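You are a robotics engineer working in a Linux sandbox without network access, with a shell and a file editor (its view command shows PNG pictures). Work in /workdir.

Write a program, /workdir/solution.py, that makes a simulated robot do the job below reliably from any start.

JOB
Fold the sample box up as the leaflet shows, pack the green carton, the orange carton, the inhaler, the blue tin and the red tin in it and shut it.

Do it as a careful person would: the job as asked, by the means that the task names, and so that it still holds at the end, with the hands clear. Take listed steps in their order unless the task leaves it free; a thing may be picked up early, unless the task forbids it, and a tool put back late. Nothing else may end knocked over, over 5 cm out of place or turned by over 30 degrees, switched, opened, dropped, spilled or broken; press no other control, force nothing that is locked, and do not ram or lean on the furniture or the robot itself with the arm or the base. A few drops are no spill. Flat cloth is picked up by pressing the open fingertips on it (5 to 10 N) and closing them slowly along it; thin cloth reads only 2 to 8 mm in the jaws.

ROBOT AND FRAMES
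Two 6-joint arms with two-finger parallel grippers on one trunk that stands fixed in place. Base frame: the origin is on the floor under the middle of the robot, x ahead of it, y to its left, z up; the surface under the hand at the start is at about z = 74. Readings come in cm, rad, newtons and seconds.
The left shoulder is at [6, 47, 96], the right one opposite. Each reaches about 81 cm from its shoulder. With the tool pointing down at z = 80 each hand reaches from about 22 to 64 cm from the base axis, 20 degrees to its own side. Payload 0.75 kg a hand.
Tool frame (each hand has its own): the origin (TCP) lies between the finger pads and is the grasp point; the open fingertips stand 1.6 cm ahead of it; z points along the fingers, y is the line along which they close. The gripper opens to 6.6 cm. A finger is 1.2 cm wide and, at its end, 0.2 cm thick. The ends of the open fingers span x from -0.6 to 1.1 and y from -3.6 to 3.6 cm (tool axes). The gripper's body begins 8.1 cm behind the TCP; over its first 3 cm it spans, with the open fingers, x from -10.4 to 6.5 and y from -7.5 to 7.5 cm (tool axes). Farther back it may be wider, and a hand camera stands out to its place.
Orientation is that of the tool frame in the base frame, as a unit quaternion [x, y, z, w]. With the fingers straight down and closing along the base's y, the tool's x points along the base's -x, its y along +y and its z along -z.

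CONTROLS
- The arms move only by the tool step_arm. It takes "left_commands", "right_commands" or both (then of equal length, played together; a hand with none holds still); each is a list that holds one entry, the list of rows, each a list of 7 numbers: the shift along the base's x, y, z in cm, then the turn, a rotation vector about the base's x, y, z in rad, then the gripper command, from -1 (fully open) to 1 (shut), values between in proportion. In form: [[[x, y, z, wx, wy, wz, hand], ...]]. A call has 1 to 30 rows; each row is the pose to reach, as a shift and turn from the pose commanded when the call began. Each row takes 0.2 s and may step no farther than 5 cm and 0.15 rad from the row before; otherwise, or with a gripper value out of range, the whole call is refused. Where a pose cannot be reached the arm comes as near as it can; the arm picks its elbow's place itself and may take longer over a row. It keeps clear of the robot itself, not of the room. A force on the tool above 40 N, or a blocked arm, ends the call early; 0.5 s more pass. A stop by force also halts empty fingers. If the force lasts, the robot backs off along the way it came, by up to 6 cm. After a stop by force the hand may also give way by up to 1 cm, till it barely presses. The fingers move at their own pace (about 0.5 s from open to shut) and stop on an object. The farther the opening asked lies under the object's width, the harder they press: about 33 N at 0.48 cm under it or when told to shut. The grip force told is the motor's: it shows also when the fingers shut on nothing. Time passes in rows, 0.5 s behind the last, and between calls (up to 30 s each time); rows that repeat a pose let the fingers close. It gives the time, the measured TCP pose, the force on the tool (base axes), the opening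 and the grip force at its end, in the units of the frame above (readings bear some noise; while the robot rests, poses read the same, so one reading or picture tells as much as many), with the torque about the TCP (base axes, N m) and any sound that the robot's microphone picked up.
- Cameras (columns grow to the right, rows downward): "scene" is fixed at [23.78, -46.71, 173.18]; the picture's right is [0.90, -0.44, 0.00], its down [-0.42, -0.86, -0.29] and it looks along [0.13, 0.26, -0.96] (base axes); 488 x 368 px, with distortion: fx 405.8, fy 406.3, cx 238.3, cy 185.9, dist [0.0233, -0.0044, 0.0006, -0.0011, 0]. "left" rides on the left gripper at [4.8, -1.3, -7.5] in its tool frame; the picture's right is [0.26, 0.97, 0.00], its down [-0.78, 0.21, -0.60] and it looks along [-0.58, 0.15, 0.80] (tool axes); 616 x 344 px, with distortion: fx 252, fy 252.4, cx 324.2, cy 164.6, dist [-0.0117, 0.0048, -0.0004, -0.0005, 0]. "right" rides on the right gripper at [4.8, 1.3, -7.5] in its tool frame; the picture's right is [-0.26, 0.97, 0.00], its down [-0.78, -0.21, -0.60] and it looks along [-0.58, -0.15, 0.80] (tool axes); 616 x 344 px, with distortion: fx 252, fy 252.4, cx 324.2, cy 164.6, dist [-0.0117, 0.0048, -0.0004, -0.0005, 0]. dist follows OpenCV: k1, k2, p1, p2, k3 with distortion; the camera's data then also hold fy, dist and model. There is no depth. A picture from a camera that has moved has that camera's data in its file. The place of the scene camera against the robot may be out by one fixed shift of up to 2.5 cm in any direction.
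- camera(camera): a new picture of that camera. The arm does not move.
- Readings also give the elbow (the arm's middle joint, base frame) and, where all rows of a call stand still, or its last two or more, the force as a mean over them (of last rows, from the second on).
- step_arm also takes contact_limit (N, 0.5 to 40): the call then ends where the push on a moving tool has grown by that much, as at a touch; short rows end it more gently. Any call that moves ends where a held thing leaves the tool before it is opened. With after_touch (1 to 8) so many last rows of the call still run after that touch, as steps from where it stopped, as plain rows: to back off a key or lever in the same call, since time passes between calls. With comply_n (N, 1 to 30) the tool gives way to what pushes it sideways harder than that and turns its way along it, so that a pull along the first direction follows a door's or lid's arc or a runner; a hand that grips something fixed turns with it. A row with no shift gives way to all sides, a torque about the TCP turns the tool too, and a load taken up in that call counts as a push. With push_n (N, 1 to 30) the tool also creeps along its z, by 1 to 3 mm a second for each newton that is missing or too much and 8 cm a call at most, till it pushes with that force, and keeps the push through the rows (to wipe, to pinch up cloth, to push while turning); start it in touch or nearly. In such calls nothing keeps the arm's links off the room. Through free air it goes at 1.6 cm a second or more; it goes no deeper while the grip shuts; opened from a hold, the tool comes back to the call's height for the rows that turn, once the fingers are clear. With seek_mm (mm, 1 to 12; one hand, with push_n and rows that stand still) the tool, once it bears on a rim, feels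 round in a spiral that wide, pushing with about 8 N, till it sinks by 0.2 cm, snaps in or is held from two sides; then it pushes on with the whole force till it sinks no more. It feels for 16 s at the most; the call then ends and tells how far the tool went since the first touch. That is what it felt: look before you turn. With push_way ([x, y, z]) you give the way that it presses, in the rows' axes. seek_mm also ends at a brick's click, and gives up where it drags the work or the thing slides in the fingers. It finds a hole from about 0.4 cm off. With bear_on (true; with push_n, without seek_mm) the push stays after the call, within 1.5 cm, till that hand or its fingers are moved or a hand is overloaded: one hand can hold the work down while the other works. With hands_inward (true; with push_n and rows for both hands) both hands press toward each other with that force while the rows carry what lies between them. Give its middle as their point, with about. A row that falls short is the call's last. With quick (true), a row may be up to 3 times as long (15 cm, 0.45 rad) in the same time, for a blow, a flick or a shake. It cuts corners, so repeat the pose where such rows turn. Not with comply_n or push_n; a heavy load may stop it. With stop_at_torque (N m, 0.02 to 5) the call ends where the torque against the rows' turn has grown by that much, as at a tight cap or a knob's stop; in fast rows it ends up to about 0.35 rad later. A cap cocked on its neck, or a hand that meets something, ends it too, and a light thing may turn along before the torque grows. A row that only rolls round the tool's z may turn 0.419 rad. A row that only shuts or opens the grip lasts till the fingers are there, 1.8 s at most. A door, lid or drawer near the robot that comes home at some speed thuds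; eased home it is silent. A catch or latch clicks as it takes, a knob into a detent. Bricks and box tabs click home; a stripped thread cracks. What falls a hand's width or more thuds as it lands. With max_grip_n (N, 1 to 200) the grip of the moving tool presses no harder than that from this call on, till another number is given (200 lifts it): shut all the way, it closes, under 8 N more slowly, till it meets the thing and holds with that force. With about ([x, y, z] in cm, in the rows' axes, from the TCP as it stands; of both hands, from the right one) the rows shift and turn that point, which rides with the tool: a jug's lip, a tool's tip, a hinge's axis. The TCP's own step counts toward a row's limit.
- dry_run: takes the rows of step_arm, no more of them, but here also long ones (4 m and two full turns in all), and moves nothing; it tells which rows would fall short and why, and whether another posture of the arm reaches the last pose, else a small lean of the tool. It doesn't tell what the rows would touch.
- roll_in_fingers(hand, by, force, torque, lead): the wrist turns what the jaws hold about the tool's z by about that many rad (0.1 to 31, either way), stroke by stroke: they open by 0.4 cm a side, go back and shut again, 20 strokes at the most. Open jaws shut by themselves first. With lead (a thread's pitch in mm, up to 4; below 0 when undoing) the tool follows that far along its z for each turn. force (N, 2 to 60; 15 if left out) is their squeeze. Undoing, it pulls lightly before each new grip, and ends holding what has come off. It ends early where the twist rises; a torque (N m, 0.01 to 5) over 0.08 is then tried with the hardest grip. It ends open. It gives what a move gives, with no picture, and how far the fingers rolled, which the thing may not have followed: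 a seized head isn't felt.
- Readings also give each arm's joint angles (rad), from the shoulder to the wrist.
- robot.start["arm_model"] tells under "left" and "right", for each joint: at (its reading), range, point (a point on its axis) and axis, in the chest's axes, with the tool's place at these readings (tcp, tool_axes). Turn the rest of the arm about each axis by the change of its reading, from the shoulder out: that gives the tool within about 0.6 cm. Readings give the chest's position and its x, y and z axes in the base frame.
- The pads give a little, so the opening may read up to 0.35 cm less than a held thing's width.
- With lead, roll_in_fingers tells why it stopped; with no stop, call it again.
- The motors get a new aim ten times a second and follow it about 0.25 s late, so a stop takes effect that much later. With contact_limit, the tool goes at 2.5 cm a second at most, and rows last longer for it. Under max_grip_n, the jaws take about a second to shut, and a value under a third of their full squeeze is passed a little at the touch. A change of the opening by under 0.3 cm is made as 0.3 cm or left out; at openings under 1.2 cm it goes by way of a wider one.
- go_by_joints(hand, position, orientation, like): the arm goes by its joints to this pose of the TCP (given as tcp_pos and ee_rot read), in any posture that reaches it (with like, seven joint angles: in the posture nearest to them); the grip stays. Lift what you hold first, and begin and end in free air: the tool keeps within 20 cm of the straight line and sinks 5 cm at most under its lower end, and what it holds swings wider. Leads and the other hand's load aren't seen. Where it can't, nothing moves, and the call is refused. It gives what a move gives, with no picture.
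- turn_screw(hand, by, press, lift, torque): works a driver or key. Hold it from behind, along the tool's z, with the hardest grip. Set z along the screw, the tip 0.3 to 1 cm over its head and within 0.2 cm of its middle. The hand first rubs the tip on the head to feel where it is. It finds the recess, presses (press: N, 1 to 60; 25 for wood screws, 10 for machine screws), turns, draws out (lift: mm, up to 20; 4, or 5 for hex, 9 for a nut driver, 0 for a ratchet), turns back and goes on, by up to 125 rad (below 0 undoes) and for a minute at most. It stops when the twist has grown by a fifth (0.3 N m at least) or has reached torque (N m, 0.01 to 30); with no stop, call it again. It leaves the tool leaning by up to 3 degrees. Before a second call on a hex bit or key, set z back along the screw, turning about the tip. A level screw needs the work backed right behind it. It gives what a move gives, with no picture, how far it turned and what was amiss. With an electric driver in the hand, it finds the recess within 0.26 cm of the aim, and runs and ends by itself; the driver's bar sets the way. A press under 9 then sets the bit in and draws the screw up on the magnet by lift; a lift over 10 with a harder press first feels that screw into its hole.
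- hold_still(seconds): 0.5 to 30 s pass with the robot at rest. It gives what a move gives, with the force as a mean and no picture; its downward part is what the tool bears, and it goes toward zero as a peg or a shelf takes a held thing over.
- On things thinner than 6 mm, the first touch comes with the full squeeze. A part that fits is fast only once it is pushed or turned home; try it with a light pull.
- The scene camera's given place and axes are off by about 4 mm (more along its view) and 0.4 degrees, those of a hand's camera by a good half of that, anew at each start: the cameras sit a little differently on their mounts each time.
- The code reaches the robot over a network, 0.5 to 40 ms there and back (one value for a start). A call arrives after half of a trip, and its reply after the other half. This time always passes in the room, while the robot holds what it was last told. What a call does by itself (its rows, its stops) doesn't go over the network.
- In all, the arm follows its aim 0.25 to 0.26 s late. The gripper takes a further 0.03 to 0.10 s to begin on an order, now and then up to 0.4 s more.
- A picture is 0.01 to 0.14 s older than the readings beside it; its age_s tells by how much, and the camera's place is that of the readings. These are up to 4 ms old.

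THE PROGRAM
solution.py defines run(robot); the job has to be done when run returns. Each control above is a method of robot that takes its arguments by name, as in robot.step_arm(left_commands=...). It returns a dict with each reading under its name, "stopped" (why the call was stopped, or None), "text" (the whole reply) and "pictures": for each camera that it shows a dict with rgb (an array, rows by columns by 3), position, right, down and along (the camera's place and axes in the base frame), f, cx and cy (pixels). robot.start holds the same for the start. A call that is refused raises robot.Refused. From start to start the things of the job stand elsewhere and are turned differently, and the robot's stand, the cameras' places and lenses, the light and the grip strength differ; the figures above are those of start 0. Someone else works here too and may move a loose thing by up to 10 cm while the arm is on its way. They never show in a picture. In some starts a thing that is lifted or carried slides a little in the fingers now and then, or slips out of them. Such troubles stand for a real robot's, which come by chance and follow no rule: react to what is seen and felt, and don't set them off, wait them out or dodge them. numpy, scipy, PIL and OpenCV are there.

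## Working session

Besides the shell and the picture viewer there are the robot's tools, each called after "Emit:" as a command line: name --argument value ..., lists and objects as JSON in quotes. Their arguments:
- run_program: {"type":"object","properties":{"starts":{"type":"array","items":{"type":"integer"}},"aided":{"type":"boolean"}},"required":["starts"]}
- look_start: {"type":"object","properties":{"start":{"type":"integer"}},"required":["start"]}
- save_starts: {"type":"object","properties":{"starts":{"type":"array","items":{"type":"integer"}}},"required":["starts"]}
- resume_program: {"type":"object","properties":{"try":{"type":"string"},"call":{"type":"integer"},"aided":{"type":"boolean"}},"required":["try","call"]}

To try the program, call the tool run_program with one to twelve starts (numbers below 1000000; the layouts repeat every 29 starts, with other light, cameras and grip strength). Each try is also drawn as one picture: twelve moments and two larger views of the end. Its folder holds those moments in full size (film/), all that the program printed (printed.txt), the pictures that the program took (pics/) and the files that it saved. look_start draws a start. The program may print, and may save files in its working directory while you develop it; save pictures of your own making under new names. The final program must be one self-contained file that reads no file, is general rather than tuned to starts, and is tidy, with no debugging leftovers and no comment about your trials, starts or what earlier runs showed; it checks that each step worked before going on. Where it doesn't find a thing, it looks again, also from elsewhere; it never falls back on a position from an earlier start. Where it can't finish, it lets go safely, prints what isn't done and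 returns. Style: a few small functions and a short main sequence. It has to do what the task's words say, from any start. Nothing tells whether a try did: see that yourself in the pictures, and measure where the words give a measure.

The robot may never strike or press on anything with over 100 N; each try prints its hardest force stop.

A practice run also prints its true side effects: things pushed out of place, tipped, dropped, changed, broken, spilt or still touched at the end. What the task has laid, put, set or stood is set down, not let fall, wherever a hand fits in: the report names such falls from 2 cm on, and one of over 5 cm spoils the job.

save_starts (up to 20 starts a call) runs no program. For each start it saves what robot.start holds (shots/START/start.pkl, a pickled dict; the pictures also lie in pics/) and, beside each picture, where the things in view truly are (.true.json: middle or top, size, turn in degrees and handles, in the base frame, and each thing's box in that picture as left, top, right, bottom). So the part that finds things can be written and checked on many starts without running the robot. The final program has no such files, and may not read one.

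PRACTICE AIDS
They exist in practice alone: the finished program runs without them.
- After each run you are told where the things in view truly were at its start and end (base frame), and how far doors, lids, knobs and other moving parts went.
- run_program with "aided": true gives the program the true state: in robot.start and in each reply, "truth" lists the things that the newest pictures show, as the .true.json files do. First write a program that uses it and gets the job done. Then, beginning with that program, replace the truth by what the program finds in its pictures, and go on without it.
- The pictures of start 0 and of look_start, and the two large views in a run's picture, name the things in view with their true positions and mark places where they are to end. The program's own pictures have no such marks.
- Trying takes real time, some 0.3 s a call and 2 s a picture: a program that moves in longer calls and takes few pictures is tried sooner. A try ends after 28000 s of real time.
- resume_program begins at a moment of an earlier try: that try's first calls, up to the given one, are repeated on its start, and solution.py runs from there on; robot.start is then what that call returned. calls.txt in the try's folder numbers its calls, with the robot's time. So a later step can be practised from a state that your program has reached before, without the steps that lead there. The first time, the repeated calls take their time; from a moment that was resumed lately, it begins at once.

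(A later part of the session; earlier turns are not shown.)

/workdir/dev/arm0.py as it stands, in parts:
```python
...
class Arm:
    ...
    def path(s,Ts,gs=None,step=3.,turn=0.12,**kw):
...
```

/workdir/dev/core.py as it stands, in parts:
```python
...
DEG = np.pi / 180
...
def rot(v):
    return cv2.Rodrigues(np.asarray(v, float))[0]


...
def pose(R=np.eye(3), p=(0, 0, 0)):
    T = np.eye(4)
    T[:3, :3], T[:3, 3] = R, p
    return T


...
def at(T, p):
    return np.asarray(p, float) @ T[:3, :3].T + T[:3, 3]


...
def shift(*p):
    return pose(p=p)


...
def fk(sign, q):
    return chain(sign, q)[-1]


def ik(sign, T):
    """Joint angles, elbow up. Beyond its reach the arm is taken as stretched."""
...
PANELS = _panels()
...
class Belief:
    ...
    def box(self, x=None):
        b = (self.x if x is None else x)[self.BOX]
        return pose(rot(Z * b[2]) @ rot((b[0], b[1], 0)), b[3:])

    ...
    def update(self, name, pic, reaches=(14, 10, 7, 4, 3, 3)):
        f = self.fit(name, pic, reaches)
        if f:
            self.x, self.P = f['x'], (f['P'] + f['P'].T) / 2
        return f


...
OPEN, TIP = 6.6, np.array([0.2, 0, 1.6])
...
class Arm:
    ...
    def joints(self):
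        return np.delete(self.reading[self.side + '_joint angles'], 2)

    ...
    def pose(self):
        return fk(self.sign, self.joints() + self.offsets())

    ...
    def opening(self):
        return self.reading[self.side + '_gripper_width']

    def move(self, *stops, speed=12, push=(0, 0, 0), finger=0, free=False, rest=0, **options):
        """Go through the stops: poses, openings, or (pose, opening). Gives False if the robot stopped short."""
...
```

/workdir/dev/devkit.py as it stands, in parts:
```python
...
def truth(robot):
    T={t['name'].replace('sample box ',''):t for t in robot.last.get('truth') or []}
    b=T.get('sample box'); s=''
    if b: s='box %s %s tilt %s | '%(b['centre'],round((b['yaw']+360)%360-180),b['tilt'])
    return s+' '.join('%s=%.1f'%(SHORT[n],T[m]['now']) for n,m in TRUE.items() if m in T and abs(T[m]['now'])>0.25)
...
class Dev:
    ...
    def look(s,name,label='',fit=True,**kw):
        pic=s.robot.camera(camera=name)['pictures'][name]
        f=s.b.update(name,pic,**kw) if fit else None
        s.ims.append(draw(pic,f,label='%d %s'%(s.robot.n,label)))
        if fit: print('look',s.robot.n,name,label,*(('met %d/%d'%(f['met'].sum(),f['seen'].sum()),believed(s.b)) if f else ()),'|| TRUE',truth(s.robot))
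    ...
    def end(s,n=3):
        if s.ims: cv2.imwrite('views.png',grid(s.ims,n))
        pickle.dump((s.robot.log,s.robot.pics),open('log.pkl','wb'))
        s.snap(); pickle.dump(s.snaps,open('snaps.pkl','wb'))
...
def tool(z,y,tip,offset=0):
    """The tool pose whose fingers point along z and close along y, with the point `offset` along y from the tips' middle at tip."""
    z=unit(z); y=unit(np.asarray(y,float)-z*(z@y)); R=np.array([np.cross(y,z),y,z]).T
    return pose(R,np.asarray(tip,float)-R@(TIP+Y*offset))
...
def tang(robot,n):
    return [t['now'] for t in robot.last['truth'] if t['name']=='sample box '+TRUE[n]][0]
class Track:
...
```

Emit:
run_program --starts '[3,4,5,10]'

```text
start 3: the program ran to its end; ended at 26 s after 1 calls; force stops 0; side effects: none; picture: runs/036_start3/film.png
truly, at the start (base frame, cm): sample box middle [34.4, -15.5, 74.1], turned -159.0 degrees; green carton middle [39.2, 18.5, 75.8], turned 87.0 degrees; sample box inside top [34.5, -15.7, 74.3], turned -159.0 degrees; orange carton middle [45.8, 18.2, 75.8], turned 87.0 degrees; inhaler middle [52.7, 18.3, 75.8], turned 87.0 degrees; blue tin middle [59.2, 13.8, 75.8], turned 87.0 degrees; red tin middle [59.6, 21.2, 75.8], turned 87.0 degrees; sample box front wall middle [31.0, -6.5, 74.1], turned to -0.0 degrees (shut 90.0, open 0.0); sample box wall top middle [30.0, -3.9, 74.1], turned to -0.0 degrees (shut 90.0, open 0.0); sample box inner wall middle [29.1, -1.4, 74.1], turned to 0.0 degrees (shut 90.0, open 0.0); sample box right side middle [23.5, -19.6, 74.1], turned to 0.0 degrees (shut 90.0, open 0.0); sample box left side middle [45.3, -11.4, 74.1], turned to 0.0 degrees (shut 90.0, open 0.0); sample box right front ear middle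 [20.1, -10.5, 74.1], turned to -0.0 degrees (shut 90.0, open 0.0); sample box left front ear middle [41.8, -2.3, 74.1], turned to -0.0 degrees (shut 90.0, open 0.0); sample box back wall middle [37.8, -24.6, 74.1], turned to -0.0 degrees (shut 90.0, open 0.0); sample box right back ear middle [26.9, -28.6, 74.1], turned to 0.0 degrees (shut 90.0, open 0.0)
truly, at the end (base frame, cm): sample box middle [34.4, -15.5, 74.1], turned -159.0 degrees; green carton middle [39.2, 18.5, 75.8], turned 87.0 degrees; sample box inside top [34.5, -15.7, 74.3], turned -159.0 degrees; orange carton middle [45.8, 18.2, 75.8], turned 87.0 degrees; inhaler middle [52.7, 18.3, 75.8], turned 87.0 degrees; blue tin middle [59.2, 13.8, 75.8], turned 87.0 degrees; red tin middle [59.6, 21.2, 75.8], turned 87.0 degrees; sample box front wall middle [31.0, -6.5, 74.1], turned to -0.0 degrees (shut 90.0, open 0.0); sample box wall top middle [30.0, -3.9, 74.1], turned to -0.0 degrees (shut 90.0, open 0.0); sample box inner wall middle [29.1, -1.4, 74.1], turned to 0.0 degrees (shut 90.0, open 0.0); sample box right side middle [23.5, -19.6, 74.1], turned to 0.0 degrees (shut 90.0, open 0.0); sample box left side middle [45.3, -11.4, 74.1], turned to 0.0 degrees (shut 90.0, open 0.0); sample box right front ear middle [20.1, -10.5, 74.1], turned to -0.0 degrees (shut 90.0, open 0.0); sample box left front ear middle [41.8, -2.3, 74.1], turned to -0.0 degrees (shut 90.0, open 0.0); sample box back wall middle [37.8, -24.6, 74.1], turned to -0.0 degrees (shut 90.0, open 0.0); sample box right back ear middle [26.9, -28.6, 74.1], turned to 0.0 degrees (shut 90.0, open 0.0)
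truly, parts that move: sample box front wall turns from 90 (shut) to 0 (open) degrees: -0 at the start, -0 to -0 on the way, -0 at the end; sample box wall top turns from 90 (shut) to 0 (open) degrees: -0 at the start, -0 to -0 on the way, -0 at the end; sample box inner wall turns from 90 (shut) to 0 (open) degrees: 0 at the start, 0 to 0 on the way, 0 at the end; sample box right side turns from 90 (shut) to 0 (open) degrees: 0 at the start, 0 to 0 on the way, 0 at the end; sample box left side turns from 90 (shut) to 0 (open) degrees: 0 at the start, 0 to 0 on the way, 0 at the end; sample box right front ear turns from 90 (shut) to 0 (open) degrees: -0 at the start, -0 to -0 on the way, -0 at the end; sample box left front ear turns from 90 (shut) to 0 (open) degrees: -0 at the start, -0 to -0 on the way, -0 at the end; sample box back wall turns from 90 (shut) to 0 (open) degrees: -0 at the start, -0 to -0 on the way, -0 at the end
wall 2527.3099393844604 2555.7368199825287

start 4: the program ran to its end; ended at 26 s after 1 calls; force stops 0; side effects: none; picture: runs/036_start4/film.png
truly, at the start (base frame, cm): sample box middle [32.2, -12.4, 74.1], turned 150.0 degrees; green carton middle [45.9, 31.6, 75.8], turned -41.0 degrees; sample box inside top [32.1, -12.5, 74.3], turned 150.0 degrees; orange carton middle [41.6, 26.6, 75.8], turned -41.0 degrees; inhaler middle [37.5, 21.1, 75.8], turned -41.0 degrees; blue tin middle [29.9, 18.6, 75.8], turned -41.0 degrees; red tin middle [35.5, 13.8, 75.8], turned -41.0 degrees; sample board middle [38.8, 23.4, 74.4], turned -41.0 degrees; sample box right front ear middle [26.9, 1.8, 74.1], turned to -0.0 degrees (shut 90.0, open 0.0); sample box front wall middle [36.9, -4.0, 74.1],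 turned to -0.0 degrees (shut 90.0, open 0.0); sample box right side middle [22.1, -6.6, 74.1], turned to 0.0 degrees (shut 90.0, open 0.0); sample box wall top middle [38.3, -1.6, 74.1], turned to -0.0 degrees (shut 90.0, open 0.0); sample box inner wall middle [39.6, 0.8, 74.1], turned to -0.0 degrees (shut 90.0, open 0.0); sample box right back ear middle [17.4, -15.0, 74.1], turned to 0.0 degrees (shut 90.0, open 0.0); sample box back wall middle [27.4, -20.7, 74.1], turned to -0.0 degrees (shut 90.0, open 0.0); sample box left front ear middle [47.1, -9.6, 74.1], turned to -0.0 degrees (shut 90.0, open 0.0)
truly, at the end (base frame, cm): sample box middle [32.2, -12.4, 74.1], turned 150.0 degrees; green carton middle [45.9, 31.6, 75.8], turned -41.0 degrees; sample box inside top [32.1, -12.5, 74.3], turned 150.0 degrees; orange carton middle [41.6, 26.6, 75.8], turned -41.0 degrees; inhaler middle [37.5, 21.1, 75.8], turned -41.0 degrees; blue tin middle [29.9, 18.6, 75.8], turned -41.0 degrees; red tin middle [35.5, 13.8, 75.8], turned -41.0 degrees; sample board middle [38.8, 23.4, 74.4], turned -41.0 degrees; sample box right front ear middle [26.9, 1.8, 74.1], turned to -0.0 degrees (shut 90.0, open 0.0); sample box front wall middle [36.9, -4.0, 74.1], turned to -0.0 degrees (shut 90.0, open 0.0); sample box right side middle [22.1, -6.6, 74.1], turned to 0.0 degrees (shut 90.0, open 0.0); sample box wall top middle [38.3, -1.6, 74.1], turned to -0.0 degrees (shut 90.0, open 0.0); sample box inner wall middle [39.6, 0.8, 74.1], turned to -0.0 degrees (shut 90.0, open 0.0); sample box right back ear middle [17.4, -15.0, 74.1], turned to 0.0 degrees (shut 90.0, open 0.0); sample box back wall middle [27.4, -20.7, 74.1], turned to -0.0 degrees (shut 90.0, open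 0.0); sample box left front ear middle [47.1, -9.6, 74.1], turned to -0.0 degrees (shut 90.0, open 0.0)
truly, parts that move: sample box right front ear turns from 90 (shut) to 0 (open) degrees: -0 at the start, -0 to -0 on the way, -0 at the end; sample box front wall turns from 90 (shut) to 0 (open) degrees: -0 at the start, -0 to -0 on the way, -0 at the end; sample box right side turns from 90 (shut) to 0 (open) degrees: 0 at the start, 0 to 0 on the way, 0 at the end; sample box wall top turns from 90 (shut) to 0 (open) degrees: -0 at the start, -0 to -0 on the way, -0 at the end; sample box inner wall turns from 90 (shut) to 0 (open) degrees: -0 at the start, -0 to -0 on the way, -0 at the end; sample box right back ear turns from 90 (shut) to 0 (open) degrees: 0 at the start, 0 to 0 on the way, 0 at the end; sample box back wall turns from 90 (shut) to 0 (open) degrees: -0 at the start, -0 to -0 on the way, -0 at the end; sample box left front ear turns from 90 (shut) to 0 (open) degrees: -0 at the start, -0 to -0 on the way, -0 at the end
wall 2527.391401529312 2559.922016143799

start 5: the program ran to its end; ended at 26 s after 1 calls; force stops 0; side effects: none; picture: runs/036_start5/film.png
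truly, at the start (base frame, cm): sample box middle [37.1, -15.0, 74.1], turned -174.0 degrees; green carton middle [53.1, 24.6, 75.8], turned -61.0 degrees; sample box inside top [37.1, -15.2, 74.3], turned -174.0 degrees; orange carton middle [47.3, 21.4, 75.8], turned -61.0 degrees; inhaler middle [41.5, 17.7, 75.8], turned -61.0 degrees; blue tin middle [33.6, 18.1, 75.8], turned -61.0 degrees; red tin middle [37.1, 11.6, 75.8], turned -61.0 degrees; sample box front wall middle [36.0, -5.5, 74.1], turned to -0.0 degrees (shut 90.0, open 0.0); sample box wall top middle [35.7, -2.7, 74.1], turned to -0.0 degrees (shut 90.0, open 0.0); sample box inner wall middle [35.4, 0.0, 74.1], turned to 0.0 degrees (shut 90.0, open 0.0); sample box right front ear middle [24.5, -6.6, 74.1], turned to -0.0 degrees (shut 90.0, open 0.0); sample box right side middle [25.5, -16.3, 74.1], turned to 0.0 degrees (shut 90.0, open 0.0); sample box left front ear middle [47.5, -4.1, 74.1], turned to -0.0 degrees (shut 90.0, open 0.0); sample box left side middle [48.6, -13.8, 74.1], turned to 0.0 degrees (shut 90.0, open 0.0); sample box back wall middle [38.2, -24.6, 74.1], turned to -0.0 degrees (shut 90.0, open 0.0); sample box right back ear middle [26.6, -25.8, 74.1], turned to 0.0 degrees (shut 90.0, open 0.0)
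truly, at the end (base frame, cm): sample box middle [37.1, -15.0, 74.1], turned -174.0 degrees; green carton middle [53.1, 24.6, 75.8], turned -61.0 degrees; sample box inside top [37.1, -15.2, 74.3], turned -174.0 degrees; orange carton middle [47.3, 21.4, 75.8], turned -61.0 degrees; inhaler middle [41.5, 17.7, 75.8], turned -61.0 degrees; blue tin middle [33.6, 18.1, 75.8], turned -61.0 degrees; red tin middle [37.1, 11.6, 75.8], turned -61.0 degrees; sample box front wall middle [36.0, -5.5, 74.1], turned to -0.0 degrees (shut 90.0, open 0.0); sample box wall top middle [35.7, -2.7, 74.1], turned to -0.0 degrees (shut 90.0, open 0.0); sample box inner wall middle [35.4, 0.0, 74.1], turned to 0.0 degrees (shut 90.0, open 0.0); sample box right front ear middle [24.5, -6.6, 74.1], turned to -0.0 degrees (shut 90.0, open 0.0); sample box right side middle [25.5, -16.3, 74.1], turned to 0.0 degrees (shut 90.0, open 0.0); sample box left front ear middle [47.5, -4.1, 74.1], turned to -0.0 degrees (shut 90.0, open 0.0); sample box left side middle [48.6, -13.8, 74.1], turned to 0.0 degrees (shut 90.0, open 0.0); sample box back wall middle [38.2, -24.6, 74.1], turned to -0.0 degrees (shut 90.0, open 0.0); sample box right back ear middle [26.6, -25.8, 74.1], turned to 0.0 degrees (shut 90.0, open 0.0)
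truly, parts that move: sample box front wall turns from 90 (shut) to 0 (open) degrees: -0 at the start, -0 to -0 on the way, -0 at the end; sample box wall top turns from 90 (shut) to 0 (open) degrees: -0 at the start, -0 to -0 on the way, -0 at the end; sample box inner wall turns from 90 (shut) to 0 (open) degrees: 0 at the start, 0 to 0 on the way, 0 at the end; sample box right front ear turns from 90 (shut) to 0 (open) degrees: -0 at the start, -0 to -0 on the way, -0 at the end; sample box right side turns from 90 (shut) to 0 (open) degrees: 0 at the start, 0 to 0 on the way, 0 at the end; sample box left front ear turns from 90 (shut) to 0 (open) degrees: -0 at the start, -0 to -0 on the way, -0 at the end; sample box left side turns from 90 (shut) to 0 (open) degrees: 0 at the start, 0 to 0 on the way, 0 at the end; sample box back wall turns from 90 (shut) to 0 (open) degrees: -0 at the start, -0 to -0 on the way, -0 at the end
wall 2530.079017162323 2560.662190437317

start 10: the program ran to its end; ended at 26 s after 1 calls; force stops 0; side effects: none; picture: runs/036_start10/film.png
truly, at the start (base frame, cm): sample box middle [36.2, -8.1, 74.1], turned -165.0 degrees; green carton middle [54.3, 15.2, 75.8], turned -129.0 degrees; sample box inside top [36.3, -8.2, 74.3], turned -165.0 degrees; orange carton middle [49.2, 19.4, 75.8], turned -129.0 degrees; inhaler middle [43.7, 23.4, 75.8], turned -129.0 degrees; blue tin middle [41.1, 30.9, 75.8], turned -129.0 degrees; red tin middle [36.4, 25.2, 75.8], turned -129.0 degrees; sample box right front ear middle [22.5, -1.6, 74.1], turned to -0.0 degrees (shut 90.0, open 0.0); sample box front wall middle [33.8, 1.3, 74.1], turned to -0.0 degrees (shut 90.0, open 0.0); sample box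 wall top middle [33.1, 4.0, 74.1], turned to -0.0 degrees (shut 90.0, open 0.0); sample box right side middle [25.0, -11.0, 74.1], turned to 0.0 degrees (shut 90.0, open 0.0); sample box inner wall middle [32.4, 6.6, 74.1], turned to 0.0 degrees (shut 90.0, open 0.0); sample box left front ear middle [45.0, 4.3, 74.1], turned to -0.0 degrees (shut 90.0, open 0.0); sample board middle [46.0, 22.1, 74.4], turned -129.0 degrees; sample box right back ear middle [27.4, -20.3, 74.1], turned to 0.0 degrees (shut 90.0, open 0.0); sample box back wall middle [38.7, -17.4, 74.1], turned to -0.0 degrees (shut 90.0, open 0.0)
truly, at the end (base frame, cm): sample box middle [36.2, -8.1, 74.1], turned -165.0 degrees; green carton middle [54.3, 15.2, 75.8], turned -129.0 degrees; sample box inside top [36.3, -8.2, 74.3], turned -165.0 degrees; orange carton middle [49.2, 19.4, 75.8], turned -129.0 degrees; inhaler middle [43.7, 23.4, 75.8], turned -129.0 degrees; blue tin middle [41.1, 30.9, 75.8], turned -129.0 degrees; red tin middle [36.4, 25.2, 75.8], turned -129.0 degrees; sample box right front ear middle [22.5, -1.6, 74.1], turned to -0.0 degrees (shut 90.0, open 0.0); sample box front wall middle [33.8, 1.3, 74.1], turned to -0.0 degrees (shut 90.0, open 0.0); sample box wall top middle [33.1, 4.0, 74.1], turned to -0.0 degrees (shut 90.0, open 0.0); sample box right side middle [25.0, -11.0, 74.1], turned to 0.0 degrees (shut 90.0, open 0.0); sample box inner wall middle [32.4, 6.6, 74.1], turned to 0.0 degrees (shut 90.0, open 0.0); sample box left front ear middle [45.0, 4.3, 74.1], turned to -0.0 degrees (shut 90.0, open 0.0); sample board middle [46.0, 22.1, 74.4], turned -129.0 degrees; sample box right back ear middle [27.4, -20.3, 74.1], turned to 0.0 degrees (shut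 90.0, open 0.0); sample box back wall middle [38.7, -17.4, 74.1], turned to -0.0 degrees (shut 90.0, open 0.0)
truly, parts that move: sample box right front ear turns from 90 (shut) to 0 (open) degrees: -0 at the start, -0 to -0 on the way, -0 at the end; sample box front wall turns from 90 (shut) to 0 (open) degrees: -0 at the start, -0 to -0 on the way, -0 at the end; sample box wall top turns from 90 (shut) to 0 (open) degrees: -0 at the start, -0 to -0 on the way, -0 at the end; sample box right side turns from 90 (shut) to 0 (open) degrees: 0 at the start, 0 to 0 on the way, 0 at the end; sample box inner wall turns from 90 (shut) to 0 (open) degrees: 0 at the start, 0 to 0 on the way, 0 at the end; sample box left front ear turns from 90 (shut) to 0 (open) degrees: -0 at the start, -0 to -0 on the way, -0 at the end; sample box right back ear turns from 90 (shut) to 0 (open) degrees: 0 at the start, 0 to 0 on the way, 0 at the end; sample box back wall turns from 90 (shut) to 0 (open) degrees: -0 at the start, -0 to -0 on the way, -0 at the end
wall 2527.141136407852 2555.992419242859
```

```bash
nproc
```

```text
2
```

```bash
cd /workdir; python - <<'EOF'
import json,glob
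for f in sorted(glob.glob('shots/*/pics/*.true.json'))+sorted(glob.glob('runs/*/pics/*.true.json')):
    for t in json.load(open(f))['things']:
        if 'leaflet' in t['name']: print(f,{k:v for k,v in t.items() if k!='name'})
EOF
python - <<'EOF'
import pickle,cv2,numpy as np
ims=[]
for i in (8,13,12,16,14,4):
    s=pickle.load(open(f'/workdir/shots/{i}/start.pkl','rb'))
    im=cv2.resize(np.ascontiguousarray(s['pictures']['scene']['rgb'][:,:,::-1]),(610,460),interpolation=cv2.INTER_CUBIC); cv2.putText(im,str(i),(5,20),0,0.7,(0,255,255),2); ims.append(im)
cv2.imwrite('/workdir/m.png',np.vstack([np.hstack(ims[:3]),np.hstack(ims[3:])]))
EOF
```

```text
shots/14/pics/000_left.true.json {'centre': [58.8, -31.2, 87.3], 'size': [42.0, 19.3, 26.5], 'yaw': -81.0, 'tilt': 0, 'foot_top_z': [74.0, 100.5], 'box': [-2, 59, 127, 285]}
shots/14/pics/000_right.true.json {'centre': [58.8, -31.2, 87.3], 'size': [42.0, 19.3, 26.5], 'yaw': -81.0, 'tilt': 0, 'foot_top_z': [74.0, 100.5], 'box': [75, 107, 359, 348]}
shots/14/pics/000_scene.true.json {'centre': [58.8, -31.2, 87.3], 'size': [42.0, 19.3, 26.5], 'yaw': -81.0, 'tilt': 0, 'foot_top_z': [74.0, 100.5], 'box': [181, 47, 315, 202]}
shots/30/pics/000_left.true.json {'centre': [59.8, -23.3, 87.3], 'size': [42.0, 19.3, 26.5], 'yaw': -92.0, 'tilt': 0, 'foot_top_z': [74.0, 100.5], 'box': [-2, 75, 129, 265]}
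shots/30/pics/000_right.true.json {'centre': [59.8, -23.3, 87.3], 'size': [42.0, 19.3, 26.5], 'yaw': -92.0, 'tilt': 0, 'foot_top_z': [74.0, 100.5], 'box': [104, 114, 394, 339]}
shots/30/pics/000_scene.true.json {'centre': [59.8, -23.3, 87.3], 'size': [42.0, 19.3, 26.5], 'yaw': -92.0, 'tilt': 0, 'foot_top_z': [74.0, 100.5], 'box': [269, 50, 456, 198]}
shots/31/pics/000_left.true.json {'centre': [73.8, -35.9, 87.3], 'size': [42.0, 19.3, 26.5], 'yaw': -104.0, 'tilt': 0, 'foot_top_z': [74.0, 100.5], 'box': [17, 209, 109, 278]}
shots/31/pics/000_right.true.json {'centre': [73.8, -35.9, 87.3], 'size': [42.0, 19.3, 26.5], 'yaw': -104.0, 'tilt': 0, 'foot_top_z': [74.0, 100.5], 'box': [220, 138, 529, 348]}
shots/31/pics/000_scene.true.json {'centre': [73.8, -35.9, 87.3], 'size': [42.0, 19.3, 26.5], 'yaw': -104.0, 'tilt': 0, 'foot_top_z': [74.0, 100.5], 'box': [320, 24, 490, 234]}
shots/35/pics/000_left.true.json {'centre': [65.4, -32.2, 87.3], 'size': [42.0, 19.3, 26.5], 'yaw': -85.0, 'tilt': 0, 'foot_top_z': [74.0, 100.5], 'box': [-2, 93, 112, 272]}
shots/35/pics/000_right.true.json {'centre': [65.4, -32.2, 87.3], 'size': [42.0, 19.3, 26.5], 'yaw': -85.0, 'tilt': 0, 'foot_top_z': [74.0, 100.5], 'box': [164, 125, 492, 348]}
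shots/35/pics/000_scene.true.json {'centre': [65.4, -32.2, 87.3], 'size': [42.0, 19.3, 26.5], 'yaw': -85.0, 'tilt': 0, 'foot_top_z': [74.0, 100.5], 'box': [222, 18, 385, 126]}
```

View /workdir/m.png

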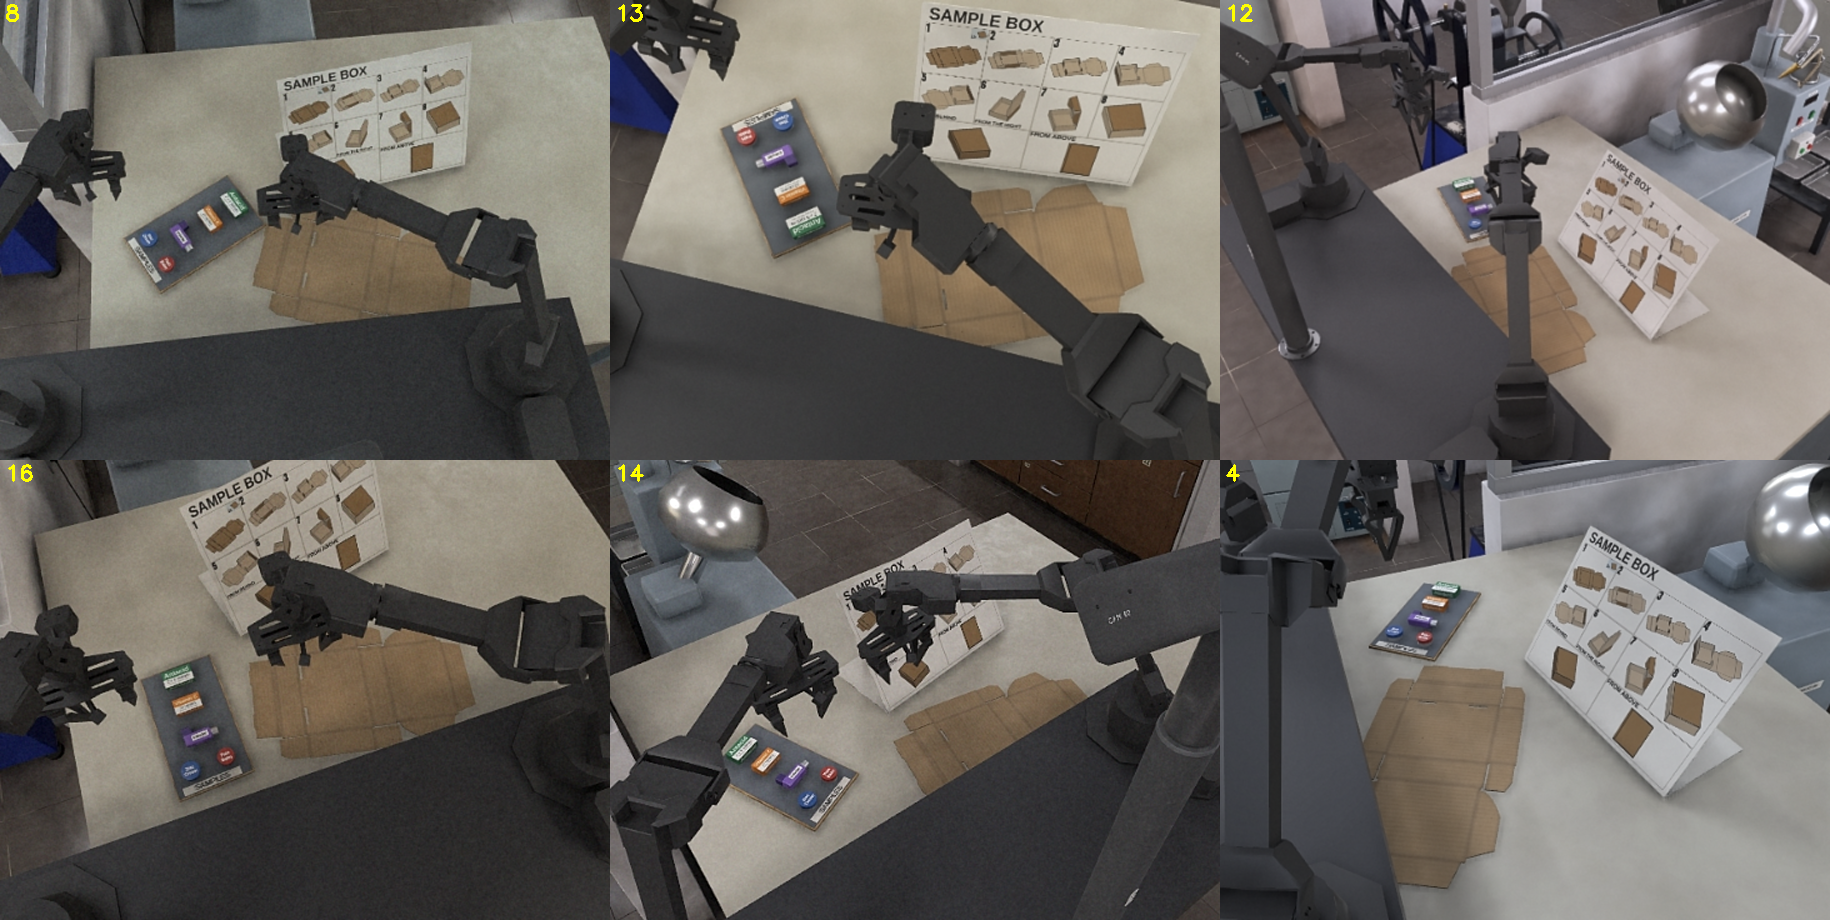

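```bash
cd /workdir; cat > dev/fold.py <<'EOF'
from devkit import *
def crease(name, along):
    """Frame on the table at a flat panel's crease: x outward, y along the crease."""
    _, point, axis, _ = PANELS[name]
    out=np.cross(axis,Z)*-1
    return pose(np.array([out,np.cross(Z,out),Z]).T, np.array([*point,0.])+np.abs(axis)*along)
class W:
    def __init__(s,robot,ck):
        s.d=d=Dev(robot,ck); s.R,s.L=d.R,d.L; s.tr=Track(d); s.tr(); s.robot=d.robot
    def st(s,a,label,C=np.eye(4)):
        s.tr(); Bi=inv(s.d.b.box()@C); T=Bi@a.pose(); w=a.opening()/2
        print(s.robot.n,'t%.0f'%s.robot.last.get('t',0),label,a.side[0],at(T,TIP-Y*w).round(1),at(T,TIP+Y*w).round(1),'w',a.opening(),'gf',a.reading[a.side+'_grip_force'],'F',(Bi[:3,:3]@a.reading[a.side+'_wrist_force']).round(),'|',truth(s.robot))
    def ang(s,n): return tang(s.robot,n)
    def pic(s,cam='left',label=''): s.d.look(cam,label,fit=False)
def S(C,side,phi,w,u,z=0.3):
    y=np.array([np.cos(phi*DEG),0,np.sin(phi*DEG)])
    return C@tool((y[2],0,-y[0]),-y*side,(u,0,z),side*w/2)
def lift(k,name,along,L,side=1,top=50,hold=10,first=42,inner=None):
    R=k.R; C0=crease(name,along); u0=inner or -(6.6-L)/2; P=-24*Z
    for n in range(5):
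        C=k.tr()@C0
        R.move((S(C,side,-2,6.6,u0,7 if n==0 else 3),6.6),free=True,speed=20) if n==0 else 0
        R.move((S(C,side,-2,6.6,u0,1.3),6.6),free=True); R.move(S(C,side,-2,6.6,u0),speed=4); k.st(R,'touch',C0)
        R.move(S(C,side,-2,6.6,u0),push=P,finger=side*3.3)
        R.move(0,max_grip_n=15,rest=1,push=P,finger=side*3.3); k.st(R,'shut',C0)
        u=at(inv(C)@R.pose(),TIP+Y*side*R.opening()/2)[0]
        for phi in (20,first):
            w=R.opening()
            if w<3: break
            R.move((S(C,side,phi,w,u-phi*0.02),0),speed=6,push=P,finger=side*w/2,rest=hold*(phi==first)); k.st(R,str(phi),C0)
        w=R.opening()
        if w<3: break
        R.move((S(C,side,first,w,u-0.8),w+0.5),(S(C,side,5,6.6,u0-0.5,2.2),6.6),max_grip_n=200); k.st(R,'open',C0)
    C=k.tr()@C0
    R.move((S(C,side,20,0,-0.2,0.5),0),push=-10*Z,max_grip_n=200,rest=1); k.st(R,'fork',C0)
    C=k.tr()@C0
    R.move(S(C,side,top,0,-0.3,0.5),push=-10*Z,speed=8,rest=2*hold); k.st(R,'over',C0)
    R.move(S(C,side,-8,0,0,0.5),push=-5*Z); k.st(R,'back',C0)
    R.move((S(C,side,-8,4,-2,1.5),4),(S(C,side,0,4,-1.5,7),4)); k.st(R,'free',C0)
EOF
cat > solution.py <<'EOF'
import sys; sys.path.insert(0,'/workdir/dev')
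from fold import *
def run(robot):
    k=W(robot,'027_start5'); k.pic()
    print(crease('far side',0),crease('near side',0))
    lift(k,'near side',0,4.87,side=-1); k.pic()
    lift(k,'far side',0,4.87,side=1); k.pic()
    k.d.end()
EOF
python -c "
import sys; sys.path.insert(0,'/workdir/dev')
from fold import *
for n in ('far side','near side','front','flap'): print(n,crease(n,1)[:3].ravel())"
```

```text
far side [ 1.    0.    0.    9.15 -0.    1.    0.    1.   -0.   -0.    1.    0.  ]
near side [-1.    0.    0.   -9.15 -0.   -1.    0.    1.   -0.    0.    1.    0.  ]
front [-0.   -1.    0.    1.    1.    0.    0.    7.16 -0.    0.    1.    0.  ]
flap [ -0.     1.     0.     1.    -1.     0.     0.   -25.36  -0.     0.     1.     0.  ]
```

Emit:
resume_program --try "026_start5" --call 35 --aided true

```text
start 5: the program ran to its end; ended at 137 s after 37 calls; force stops 0; side effects: none; picture: runs/037_start5/film.png
truly, at the start (base frame, cm): sample box middle [37.1, -15.0, 74.1], turned -174.0 degrees; green carton middle [53.1, 24.6, 75.8], turned -61.0 degrees; sample box inside top [37.1, -15.2, 74.3], turned -174.0 degrees; orange carton middle [47.3, 21.4, 75.8], turned -61.0 degrees; inhaler middle [41.5, 17.7, 75.8], turned -61.0 degrees; blue tin middle [33.6, 18.1, 75.8], turned -61.0 degrees; red tin middle [37.1, 11.6, 75.8], turned -61.0 degrees; sample box front wall middle [36.0, -5.5, 74.1], turned to -0.0 degrees (shut 90.0, open 0.0); sample box wall top middle [35.7, -2.7, 74.1], turned to -0.0 degrees (shut 90.0, open 0.0); sample box inner wall middle [35.4, 0.0, 74.1], turned to 0.0 degrees (shut 90.0, open 0.0); sample box right front ear middle [24.5, -6.6, 74.1], turned to -0.0 degrees (shut 90.0, open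 0.0); sample box right side middle [25.5, -16.3, 74.1], turned to 0.0 degrees (shut 90.0, open 0.0); sample box left front ear middle [47.5, -4.1, 74.1], turned to -0.0 degrees (shut 90.0, open 0.0); sample box left side middle [48.6, -13.8, 74.1], turned to 0.0 degrees (shut 90.0, open 0.0); sample box back wall middle [38.2, -24.6, 74.1], turned to -0.0 degrees (shut 90.0, open 0.0); sample box right back ear middle [26.6, -25.8, 74.1], turned to 0.0 degrees (shut 90.0, open 0.0)
truly, at the end (base frame, cm): sample box middle [39.0, -14.6, 74.1], turned -179.0 degrees; green carton middle [53.1, 24.6, 75.8], turned -61.0 degrees; sample box inside top [39.0, -14.8, 74.3], turned -179.0 degrees; orange carton middle [47.3, 21.4, 75.8], turned -61.0 degrees; inhaler middle [41.5, 17.7, 75.8], turned -61.0 degrees; blue tin middle [33.6, 18.1, 75.8], turned -61.0 degrees; red tin middle [37.1, 11.6, 75.8], turned -61.0 degrees; sample box left side middle [50.6, -14.4, 74.5], turned to 7.3 degrees (shut 90.0, open 0.0); sample box inner wall middle [38.7, 0.6, 74.2], turned to -0.1 degrees (shut 90.0, open 0.0); sample box wall top middle [38.8, -2.2, 74.2], turned to -0.1 degrees (shut 90.0, open 0.0); sample board middle [43.6, 19.4, 74.4], turned -61.0 degrees; sample box left front ear middle [50.4, -4.7, 74.5], turned to 0.3 degrees (shut 90.0, open 0.0); sample box left back ear middle [50.7, -24.0, 74.5], turned to 0.2 degrees (shut 90.0, open 0.0); sample box front wall middle [38.8, -5.0, 74.2], turned to 0.2 degrees (shut 90.0, open 0.0); sample box back wall middle [39.1, -24.2, 74.2], turned to 0.0 degrees (shut 90.0, open 0.0); sample box right side middle [29.2, -14.7, 76.5], turned to 75.0 degrees (shut 90.0, open 0.0)
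truly, parts that move: sample box front wall turns from 90 (shut) to 0 (open) degrees: -0 at the start, -0 to 0.9 on the way, 0.2 at the end; sample box wall top turns from 90 (shut) to 0 (open) degrees: -0 at the start, -0.1 to -0 on the way, -0.1 at the end; sample box inner wall turns from 90 (shut) to 0 (open) degrees: 0 at the start, -0.2 to 0 on the way, -0.1 at the end; sample box right front ear turns from 90 (shut) to 0 (open) degrees: -0 at the start, -1.3 to -0 on the way, -1.3 at the end; sample box right side turns from 90 (shut) to 0 (open) degrees: 0 at the start, 0 to 132.1 on the way, 75 at the end; sample box left front ear turns from 90 (shut) to 0 (open) degrees: -0 at the start, -0 to 0.3 on the way, 0.3 at the end; sample box left side turns from 90 (shut) to 0 (open) degrees: 0 at the start, 0 to 7.3 on the way, 7.3 at the end; sample box back wall turns from 90 (shut) to 0 (open) degrees: -0 at the start, -0 to 0.1 on the way, 0 at the end
hut r [-0.2 -0.1  0.3] [ 4.2 -0.1  0.2] w 4.39 gf 14.6 F [-1. -1. 19.] | box [37.9, -14.7, 74.1] 4 tilt 0 | NS=20.0
49 t84 20 r [-0.1 -0.1  0.4] [ 3.9 -0.1  1.8] w 4.26 gf 13.9 F [ 9.  8. 21.] | box [37.9, -14.7, 74.1] 4 tilt 0 | NS=41.9
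50 t88 42 r [-0.2 -0.2  0.5] [ 2.9 -0.1  3.2] w 4.15 gf 14.8 F [10.  7. 26.] | box [38.0, -14.6, 74.1] 4 tilt 0 | NS=65.0
51 t90 open r [-1.1 -0.3  2.9] [ 5.4 -0.1  3.4] w 6.57 gf 0.1 F [-6. -7. -4.] | box [39.0, -14.4, 74.1] 3 tilt 0 | NS=33.3
53 t92 touch r [-1.1 -0.3  0.7] [ 5.4 -0.3  0.4] w 6.57 gf 0.1 F [-1. -1.  3.] | box [39.0, -14.4, 74.1] 3 tilt 0 | NS=33.3
55 t99 shut r [-0.9 -0.   0.3] [ 0.1 -0.   0.3] w 0.97 gf 13.7 F [-5.  2. 22.] | box [37.2, -14.9, 74.1] 3 tilt 0 | front=0.4 FFE=0.3 NS=80.7
56 t100 fork r [-0.2 -0.1  0.4] [-0.  -0.1  0.5] w 0.22 gf 27.1 F [ 6.  7. 10.] | box [37.3, -14.9, 74.1] 2 tilt 0 | front=0.5 FFE=0.3 NS=102.7
57 t106 over r [-0.3 -0.1  0.3] [-0.2 -0.1  0.5] w 0.2 gf 26.4 F [ 5.  4. 10.] | box [37.5, -14.7, 74.1] 2 tilt 0 | front=0.9 FFE=0.3 NS=132.1 NFE=-1.3
58 t109 back r [-0.2 -0.1  0.4] [-0.  -0.1  0.4] w 0.2 gf 27.0 F [-5. -7.  4.] | box [37.5, -14.7, 74.1] 2 tilt 0 | front=0.9 FFE=0.3 NS=81.1 NFE=-1.3
59 t110 free r [-1.7 -0.1  7.6] [ 2.3 -0.1  7.5] w 3.99 gf 0.0 F [-0. -2. -5.] | box [37.5, -14.7, 74.1] 2 tilt 0 | front=0.9 FFE=0.3 NS=75.5 NFE=-1.3
63 t114 touch r [5.8 0.1 0.1] [-0.8  0.1  0.3] w 6.6 gf 0.1 F [4. 2. 8.] | box [37.5, -14.7, 74.1] 2 tilt 0 | front=0.9 FS=0.4 FFE=0.3
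65 t121 shut r [5.  0.1 0.1] [-0.8  0.1  0.3] w 5.86 gf 12.9 F [-0.  0. 30.] | box [37.6, -14.7, 74.1] 2 tilt 0 | front=0.9 FS=0.5 FFE=0.3
66 t123 20 r [2.5 0.  1.4] [-0.6  0.   0.3] w 3.28 gf 0.1 F [-4. -1. 25.] | box [37.6, -14.7, 74.1] 2 tilt 0 | front=0.7 FS=7.3 FFE=0.3 NS=75.3
67 t126 42 r [-0.6  0.2  0.4] [-0.6  0.2  0.4] w 0.0 gf 20.5 F [ 5.  5. 14.] | box [37.5, -14.9, 74.1] 2 tilt 0 | front=0.3 FS=7.3 FFE=0.3 NS=75.1
68 t128 fork r [-0.6  0.1  0.3] [-0.6  0.1  0.3] w 0.0 gf 21.2 F [-7. -5. 13.] | box [37.3, -15.0, 74.1] 2 tilt 0 | front=0.3 FS=7.3 FFE=0.3 NS=75.1
69 t133 over r [-0.6  0.3  0.4] [-0.6  0.3  0.4] w 0.0 gf 21.2 F [ 1.  3. 11.] | box [37.4, -15.0, 74.1] 2 tilt 0 | front=0.3 FS=7.3 FFE=0.3 NS=75.0
70 t136 back r [-0.7  0.3  0.3] [-0.7  0.3  0.3] w 0.0 gf 20.9 F [-11.  -7.   7.] | box [37.4, -15.0, 74.1] 2 tilt 0 | front=0.3 FS=7.3 FFE=0.3 NS=75.0
71 t137 free r [ 1.  -0.   7.2] [-3.  -0.1  7.2] w 4.0 gf 0.2 F [12.  9. -3.] | box [39.0, -14.6, 74.1] 1 tilt 0 | FS=7.3 FFE=0.3 NS=75.0
```

```bash
cd /workdir; r=$(ls -d runs/* | tail -1); echo $r; cut -c1-170 $r/printed.txt | head -44
```

```text
runs/037_start5
resumed at 35
[[ 1.    0.    0.    9.15]
 [-0.    1.    0.    0.  ]
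 [-0.   -0.    1.    0.  ]
 [ 0.    0.    0.    1.  ]] [[-1.    0.    0.   -9.15]
 [-0.   -1.    0.    0.  ]
 [-0.    0.    1.    0.  ]
 [ 0.    0.    0.    1.  ]]
39 t60 touch r [-1.   0.   0.3] [ 5.6 -0.   0.1] w 6.59 gf 0.0 F [-1. -1.  5.] | box [37.0, -15.1, 74.2] 6 tilt 0 | 
41 t66 shut r [-0.5  0.   0.3] [4.7 0.1 0.1] w 5.21 gf 14.2 F [-1. -1. 17.] | box [36.8, -15.1, 74.1] 6 tilt 0 | NS=0.5
42 t68 20 r [-0.  -0.1  0.5] [ 4.3 -0.   2. ] w 4.56 gf 14.4 F [ 9.  6. 18.] | box [37.1, -15.0, 74.1] 6 tilt 0 | NS=22.0
43 t71 42 r [0.  0.1 0.4] [3.4 0.1 3.4] w 4.54 gf 14.3 F [11.  8. 24.] | box [37.7, -14.7, 74.1] 5 tilt 0 | front=0.3 NS=43.4
44 t74 open r [-0.8 -0.2  3.1] [5.6 0.1 3.5] w 6.41 gf 0.1 F [-6. -7. -5.] | box [38.3, -14.6, 74.1] 4 tilt 0 | NS=19.1
46 t76 touch r [-1.1 -0.4  0.9] [ 5.3 -0.4  0.6] w 6.41 gf 0.1 F [1. 1. 4.] | box [38.3, -14.6, 74.1] 4 tilt 0 | NS=19.1
48 t83 shut r [-0.2 -0.1  0.3] [ 4.2 -0.1  0.2] w 4.39 gf 14.6 F [-1. -1. 19.] | box [37.9, -14.7, 74.1] 4 tilt 0 | NS=20.0
49 t84 20 r [-0.1 -0.1  0.4] [ 3.9 -0.1  1.8] w 4.26 gf 13.9 F [ 9.  8. 21.] | box [37.9, -14.7, 74.1] 4 tilt 0 | NS=41.9
50 t88 42 r [-0.2 -0.2  0.5] [ 2.9 -0.1  3.2] w 4.15 gf 14.8 F [10.  7. 26.] | box [38.0, -14.6, 74.1] 4 tilt 0 | NS=65.0
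51 t90 open r [-1.1 -0.3  2.9] [ 5.4 -0.1  3.4] w 6.57 gf 0.1 F [-6. -7. -4.] | box [39.0, -14.4, 74.1] 3 tilt 0 | NS=33.3
53 t92 touch r [-1.1 -0.3  0.7] [ 5.4 -0.3  0.4] w 6.57 gf 0.1 F [-1. -1.  3.] | box [39.0, -14.4, 74.1] 3 tilt 0 | NS=33.3
55 t99 shut r [-0.9 -0.   0.3] [ 0.1 -0.   0.3] w 0.97 gf 13.7 F [-5.  2. 22.] | box [37.2, -14.9, 74.1] 3 tilt 0 | front=0.4 FFE=0.3 NS=80.7
56 t100 fork r [-0.2 -0.1  0.4] [-0.  -0.1  0.5] w 0.22 gf 27.1 F [ 6.  7. 10.] | box [37.3, -14.9, 74.1] 2 tilt 0 | front=0.5 FFE=0.3 NS=102.7
57 t106 over r [-0.3 -0.1  0.3] [-0.2 -0.1  0.5] w 0.2 gf 26.4 F [ 5.  4. 10.] | box [37.5, -14.7, 74.1] 2 tilt 0 | front=0.9 FFE=0.3 NS=132.1 NFE=-1.3
58 t109 back r [-0.2 -0.1  0.4] [-0.  -0.1  0.4] w 0.2 gf 27.0 F [-5. -7.  4.] | box [37.5, -14.7, 74.1] 2 tilt 0 | front=0.9 FFE=0.3 NS=81.1 NFE=-1.3
59 t110 free r [-1.7 -0.1  7.6] [ 2.3 -0.1  7.5] w 3.99 gf 0.0 F [-0. -2. -5.] | box [37.5, -14.7, 74.1] 2 tilt 0 | front=0.9 FFE=0.3 NS=75.5 NFE=-1.3
63 t114 touch r [5.8 0.1 0.1] [-0.8  0.1  0.3] w 6.6 gf 0.1 F [4. 2. 8.] | box [37.5, -14.7, 74.1] 2 tilt 0 | front=0.9 FS=0.4 FFE=0.3
65 t121 shut r [5.  0.1 0.1] [-0.8  0.1  0.3] w 5.86 gf 12.9 F [-0.  0. 30.] | box [37.6, -14.7, 74.1] 2 tilt 0 | front=0.9 FS=0.5 FFE=0.3
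66 t123 20 r [2.5 0.  1.4] [-0.6  0.   0.3] w 3.28 gf 0.1 F [-4. -1. 25.] | box [37.6, -14.7, 74.1] 2 tilt 0 | front=0.7 FS=7.3 FFE=0.3 NS=75.3
67 t126 42 r [-0.6  0.2  0.4] [-0.6  0.2  0.4] w 0.0 gf 20.5 F [ 5.  5. 14.] | box [37.5, -14.9, 74.1] 2 tilt 0 | front=0.3 FS=7.3 FFE=0.3 NS=75.1
68 t128 fork r [-0.6  0.1  0.3] [-0.6  0.1  0.3] w 0.0 gf 21.2 F [-7. -5. 13.] | box [37.3, -15.0, 74.1] 2 tilt 0 | front=0.3 FS=7.3 FFE=0.3 NS=75.1
69 t133 over r [-0.6  0.3  0.4] [-0.6  0.3  0.4] w 0.0 gf 21.2 F [ 1.  3. 11.] | box [37.4, -15.0, 74.1] 2 tilt 0 | front=0.3 FS=7.3 FFE=0.3 NS=75.0
70 t136 back r [-0.7  0.3  0.3] [-0.7  0.3  0.3] w 0.0 gf 20.9 F [-11.  -7.   7.] | box [37.4, -15.0, 74.1] 2 tilt 0 | front=0.3 FS=7.3 FFE=0.3 NS=75.0
71 t137 free r [ 1.  -0.   7.2] [-3.  -0.1  7.2] w 4.0 gf 0.2 F [12.  9. -3.] | box [39.0, -14.6, 74.1] 1 tilt 0 | FS=7.3 FFE=0.3 NS=75.0
```

```bash
cd /workdir; cat > dev/fold.py <<'EOF'
from devkit import *
import sys
def crease(name, along):
    """Frame on the table at a flat panel's crease: x outward, y along the crease."""
    _, point, axis, _ = PANELS[name]
    out=np.cross(axis,Z)*-1
    return pose(np.array([out,np.cross(Z,out),Z]).T, np.array([*point,0.])+np.abs(axis)*along)
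class W:
    def __init__(s,robot,ck):
        sys.stdout=open('log.txt','w',buffering=1)
        s.d=d=Dev(robot,ck); s.R,s.L=d.R,d.L; s.tr=Track(d); s.tr(); s.robot=d.robot; s.old={}
    def st(s,a,label,C=np.eye(4)):
        s.tr(); Bi=inv(s.d.b.box()@C); T=Bi@a.pose(); w=a.opening()/2
        f=lambda p:'(%.1f %.1f %.1f)'%tuple(p)
        t=truth(s.robot); head,_,tail=t.partition('|'); new=dict(x.split('=') for x in tail.split())
        ch=' '.join('%s=%.0f'%(k,float(v)) for k,v in new.items() if abs(float(v)-float(s.old.get(k,0)))>0.9); s.old.update({k:v for k,v in new.items() if abs(float(v)-float(s.old.get(k,0)))>0.9})
        print(s.robot.n,'t%.0f'%s.robot.last.get('t',0),label,f(at(T,TIP-Y*w)),f(at(T,TIP+Y*w)),'w%.2f g%.0f'%(a.opening(),a.reading[a.side+'_grip_force']),'F(%.0f %.0f %.0f)'%tuple(Bi[:3,:3]@a.reading[a.side+'_wrist_force']),head.replace('box ','').replace(' tilt 0',''),ch)
    def ang(s,n): return tang(s.robot,n)
    def pic(s,cam='left',label=''): s.d.look(cam,label,fit=False)
def S(C,side,phi,w,u,z=0.3):
    y=np.array([np.cos(phi*DEG),0,np.sin(phi*DEG)])
    return C@tool((y[2],0,-y[0]),-y*side,(u,0,z),side*w/2)
def pick_side(R,f):
    def cost(side):
        q=np.array([ik(R.sign,T) for T in f(side)])
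        return np.abs(q[:,5]).max()+0.3*abs(q[0,5]-R.joints()[5])
    return min((1,-1),key=cost)
def travel(R,T,w,z=83):
    """Up, over and down to a place above T, rolling the way the wrist can."""
    A=R.goal; up=lambda T:pose(T[:3,:3],(*T[:2,3],max(T[2,3],z+1.6)))
    qa,qb=ik(R.sign,up(A)),ik(R.sign,up(T))
    R.move(up(A),*[(fk(R.sign,qa+(qb-qa)*f),w) for f in (1/3,2/3,1)],(T,w),free=True,speed=20)
def lift(k,name,along,L,top=50,angle=None,goal=60,a0=None,zt=81):
    R=k.R; C0=crease(name,along); P=-24*Z
    angle=angle or (lambda:k.ang(name))
    side=pick_side(R,lambda s:[S(k.tr()@C0,s,p,6.6,0) for p in (0,45)])
    for n in range(6):
        th=angle()
        if th>goal: break
        C=k.tr()@C0; gap=6.6-L*np.cos(th*DEG); a=min(1.8,max(gap/2,gap-0.7))
        if n==0: travel(R,S(C,side,-2,6.6,-a,2.5),6.6,zt)
        R.move((S(C,side,-2,6.6,-a,1.3),6.6),free=True); R.move(S(C,side,-2,6.6,-a),speed=5); k.st(R,'touch',C0)
        w=L*np.cos(th*DEG)+a
        R.move(S(C,side,-2,6.6,-a),(S(C,side,-2,w,-a),0),S(C,side,40,w-0.3,-a-0.3),speed=6,push=P,finger=side*w/2,rest=6,max_grip_n=13); k.st(R,'stroke',C0)
        w=R.opening(); u=at(inv(C)@R.pose(),TIP+Y*side*w/2)[0]
        if w>L-0.5 or th<8:
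            R.move((S(C,side,40,w,u),w+0.4),(S(C,side,5,6.6,u),6.6),push=P/2,finger=side*3,max_grip_n=200)
            R.move(S(C,side,0,6.6,u,1.5)); k.st(R,'open',C0)
            continue
        R.move((S(C,side,40,0,u+w/2,0.5),0),S(C,side,top,0,u+w/2,0.5),push=-12*Z,max_grip_n=200,speed=6,rest=15); k.st(R,'fork',C0)
        u+=w/2
        R.move(S(C,side,-8,0,u,0.6),(S(C,side,-8,4,u-2,1.5),4),S(C,side,0,4,u-1.5,7)); k.st(R,'free',C0)
def ear(k,name,thp=38,D=7.35,r=4.0,start=-25,end=102):
    R=k.R; su=1 if 'far' in name else -1; sv=1 if 'front' in name else -1
    def polar(th,r): return np.array([su*(9.15-r*np.sin(th*DEG)),sv*(6.83+r*np.cos(th*DEG)),0])
    Pv=polar(thp,D); B=k.tr()
    def T(side,th,z=0.3,w=None):
        v=polar(th,r)-Pv; w=w or min(6.6,norm(v))
        return S(B@pose(rot(Z*np.arctan2(v[1],v[0])),Pv),side,5,w,0,z),w
    side=pick_side(R,lambda s:[T(s,t)[0] for t in (start,end)])
    travel(R,T(side,start,6.5,6.6)[0],6.6,81)
    R.move(T(side,start,1.3,6.6),free=True); R.move(T(side,start,0.3,6.6),speed=5); k.st(R,'touch')
    way=[T(side,t) for t in np.linspace(start,end,12)]; P=-20*Z
    R.move(T(side,start,0.3,6.6),*way[:6],push=P,finger=side*2.3); k.st(R,'half')
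    R.move(*way[6:],push=P,finger=side*2.3,rest=12); k.st(R,'swept')
    k.pic()
    R.move(*way[-2:-7:-1],push=P/2,finger=side*2.3); k.st(R,'back')
    R.move(shift(0,0,6.5)@R.goal); k.st(R,'up')
EOF
cat > solution.py <<'EOF'
import sys; sys.path.insert(0,'/workdir/dev')
from fold import *
def run(robot):
    k=W(robot,'027_start5'); k.pic()
    try:
        lift(k,'far side',0,4.87); k.pic()
        k.tr()
        B=k.tr(); side=1
        travel(k.R,S(B,side,0,6.6,-3.3,1.3),6.6,81); k.R.move(S(B,side,0,6.6,-3.3),speed=5)
        dx=37.5-B[0,3]
        k.R.move(S(B,side,0,6.6,-3.3),shift(dx,0,0)@S(B,side,0,6.6,-3.3),push=-10*Z); k.R.move(shift(0,0,2)@k.R.goal); k.st(k.R,'dragged')
        lift(k,'near side',0,4.87); k.pic()
        for n in ('near front ear','far front ear','far back ear','near back ear'): ear(k,n)
        k.pic()
    finally: k.d.end()
EOF
```

```text
(no output)
```

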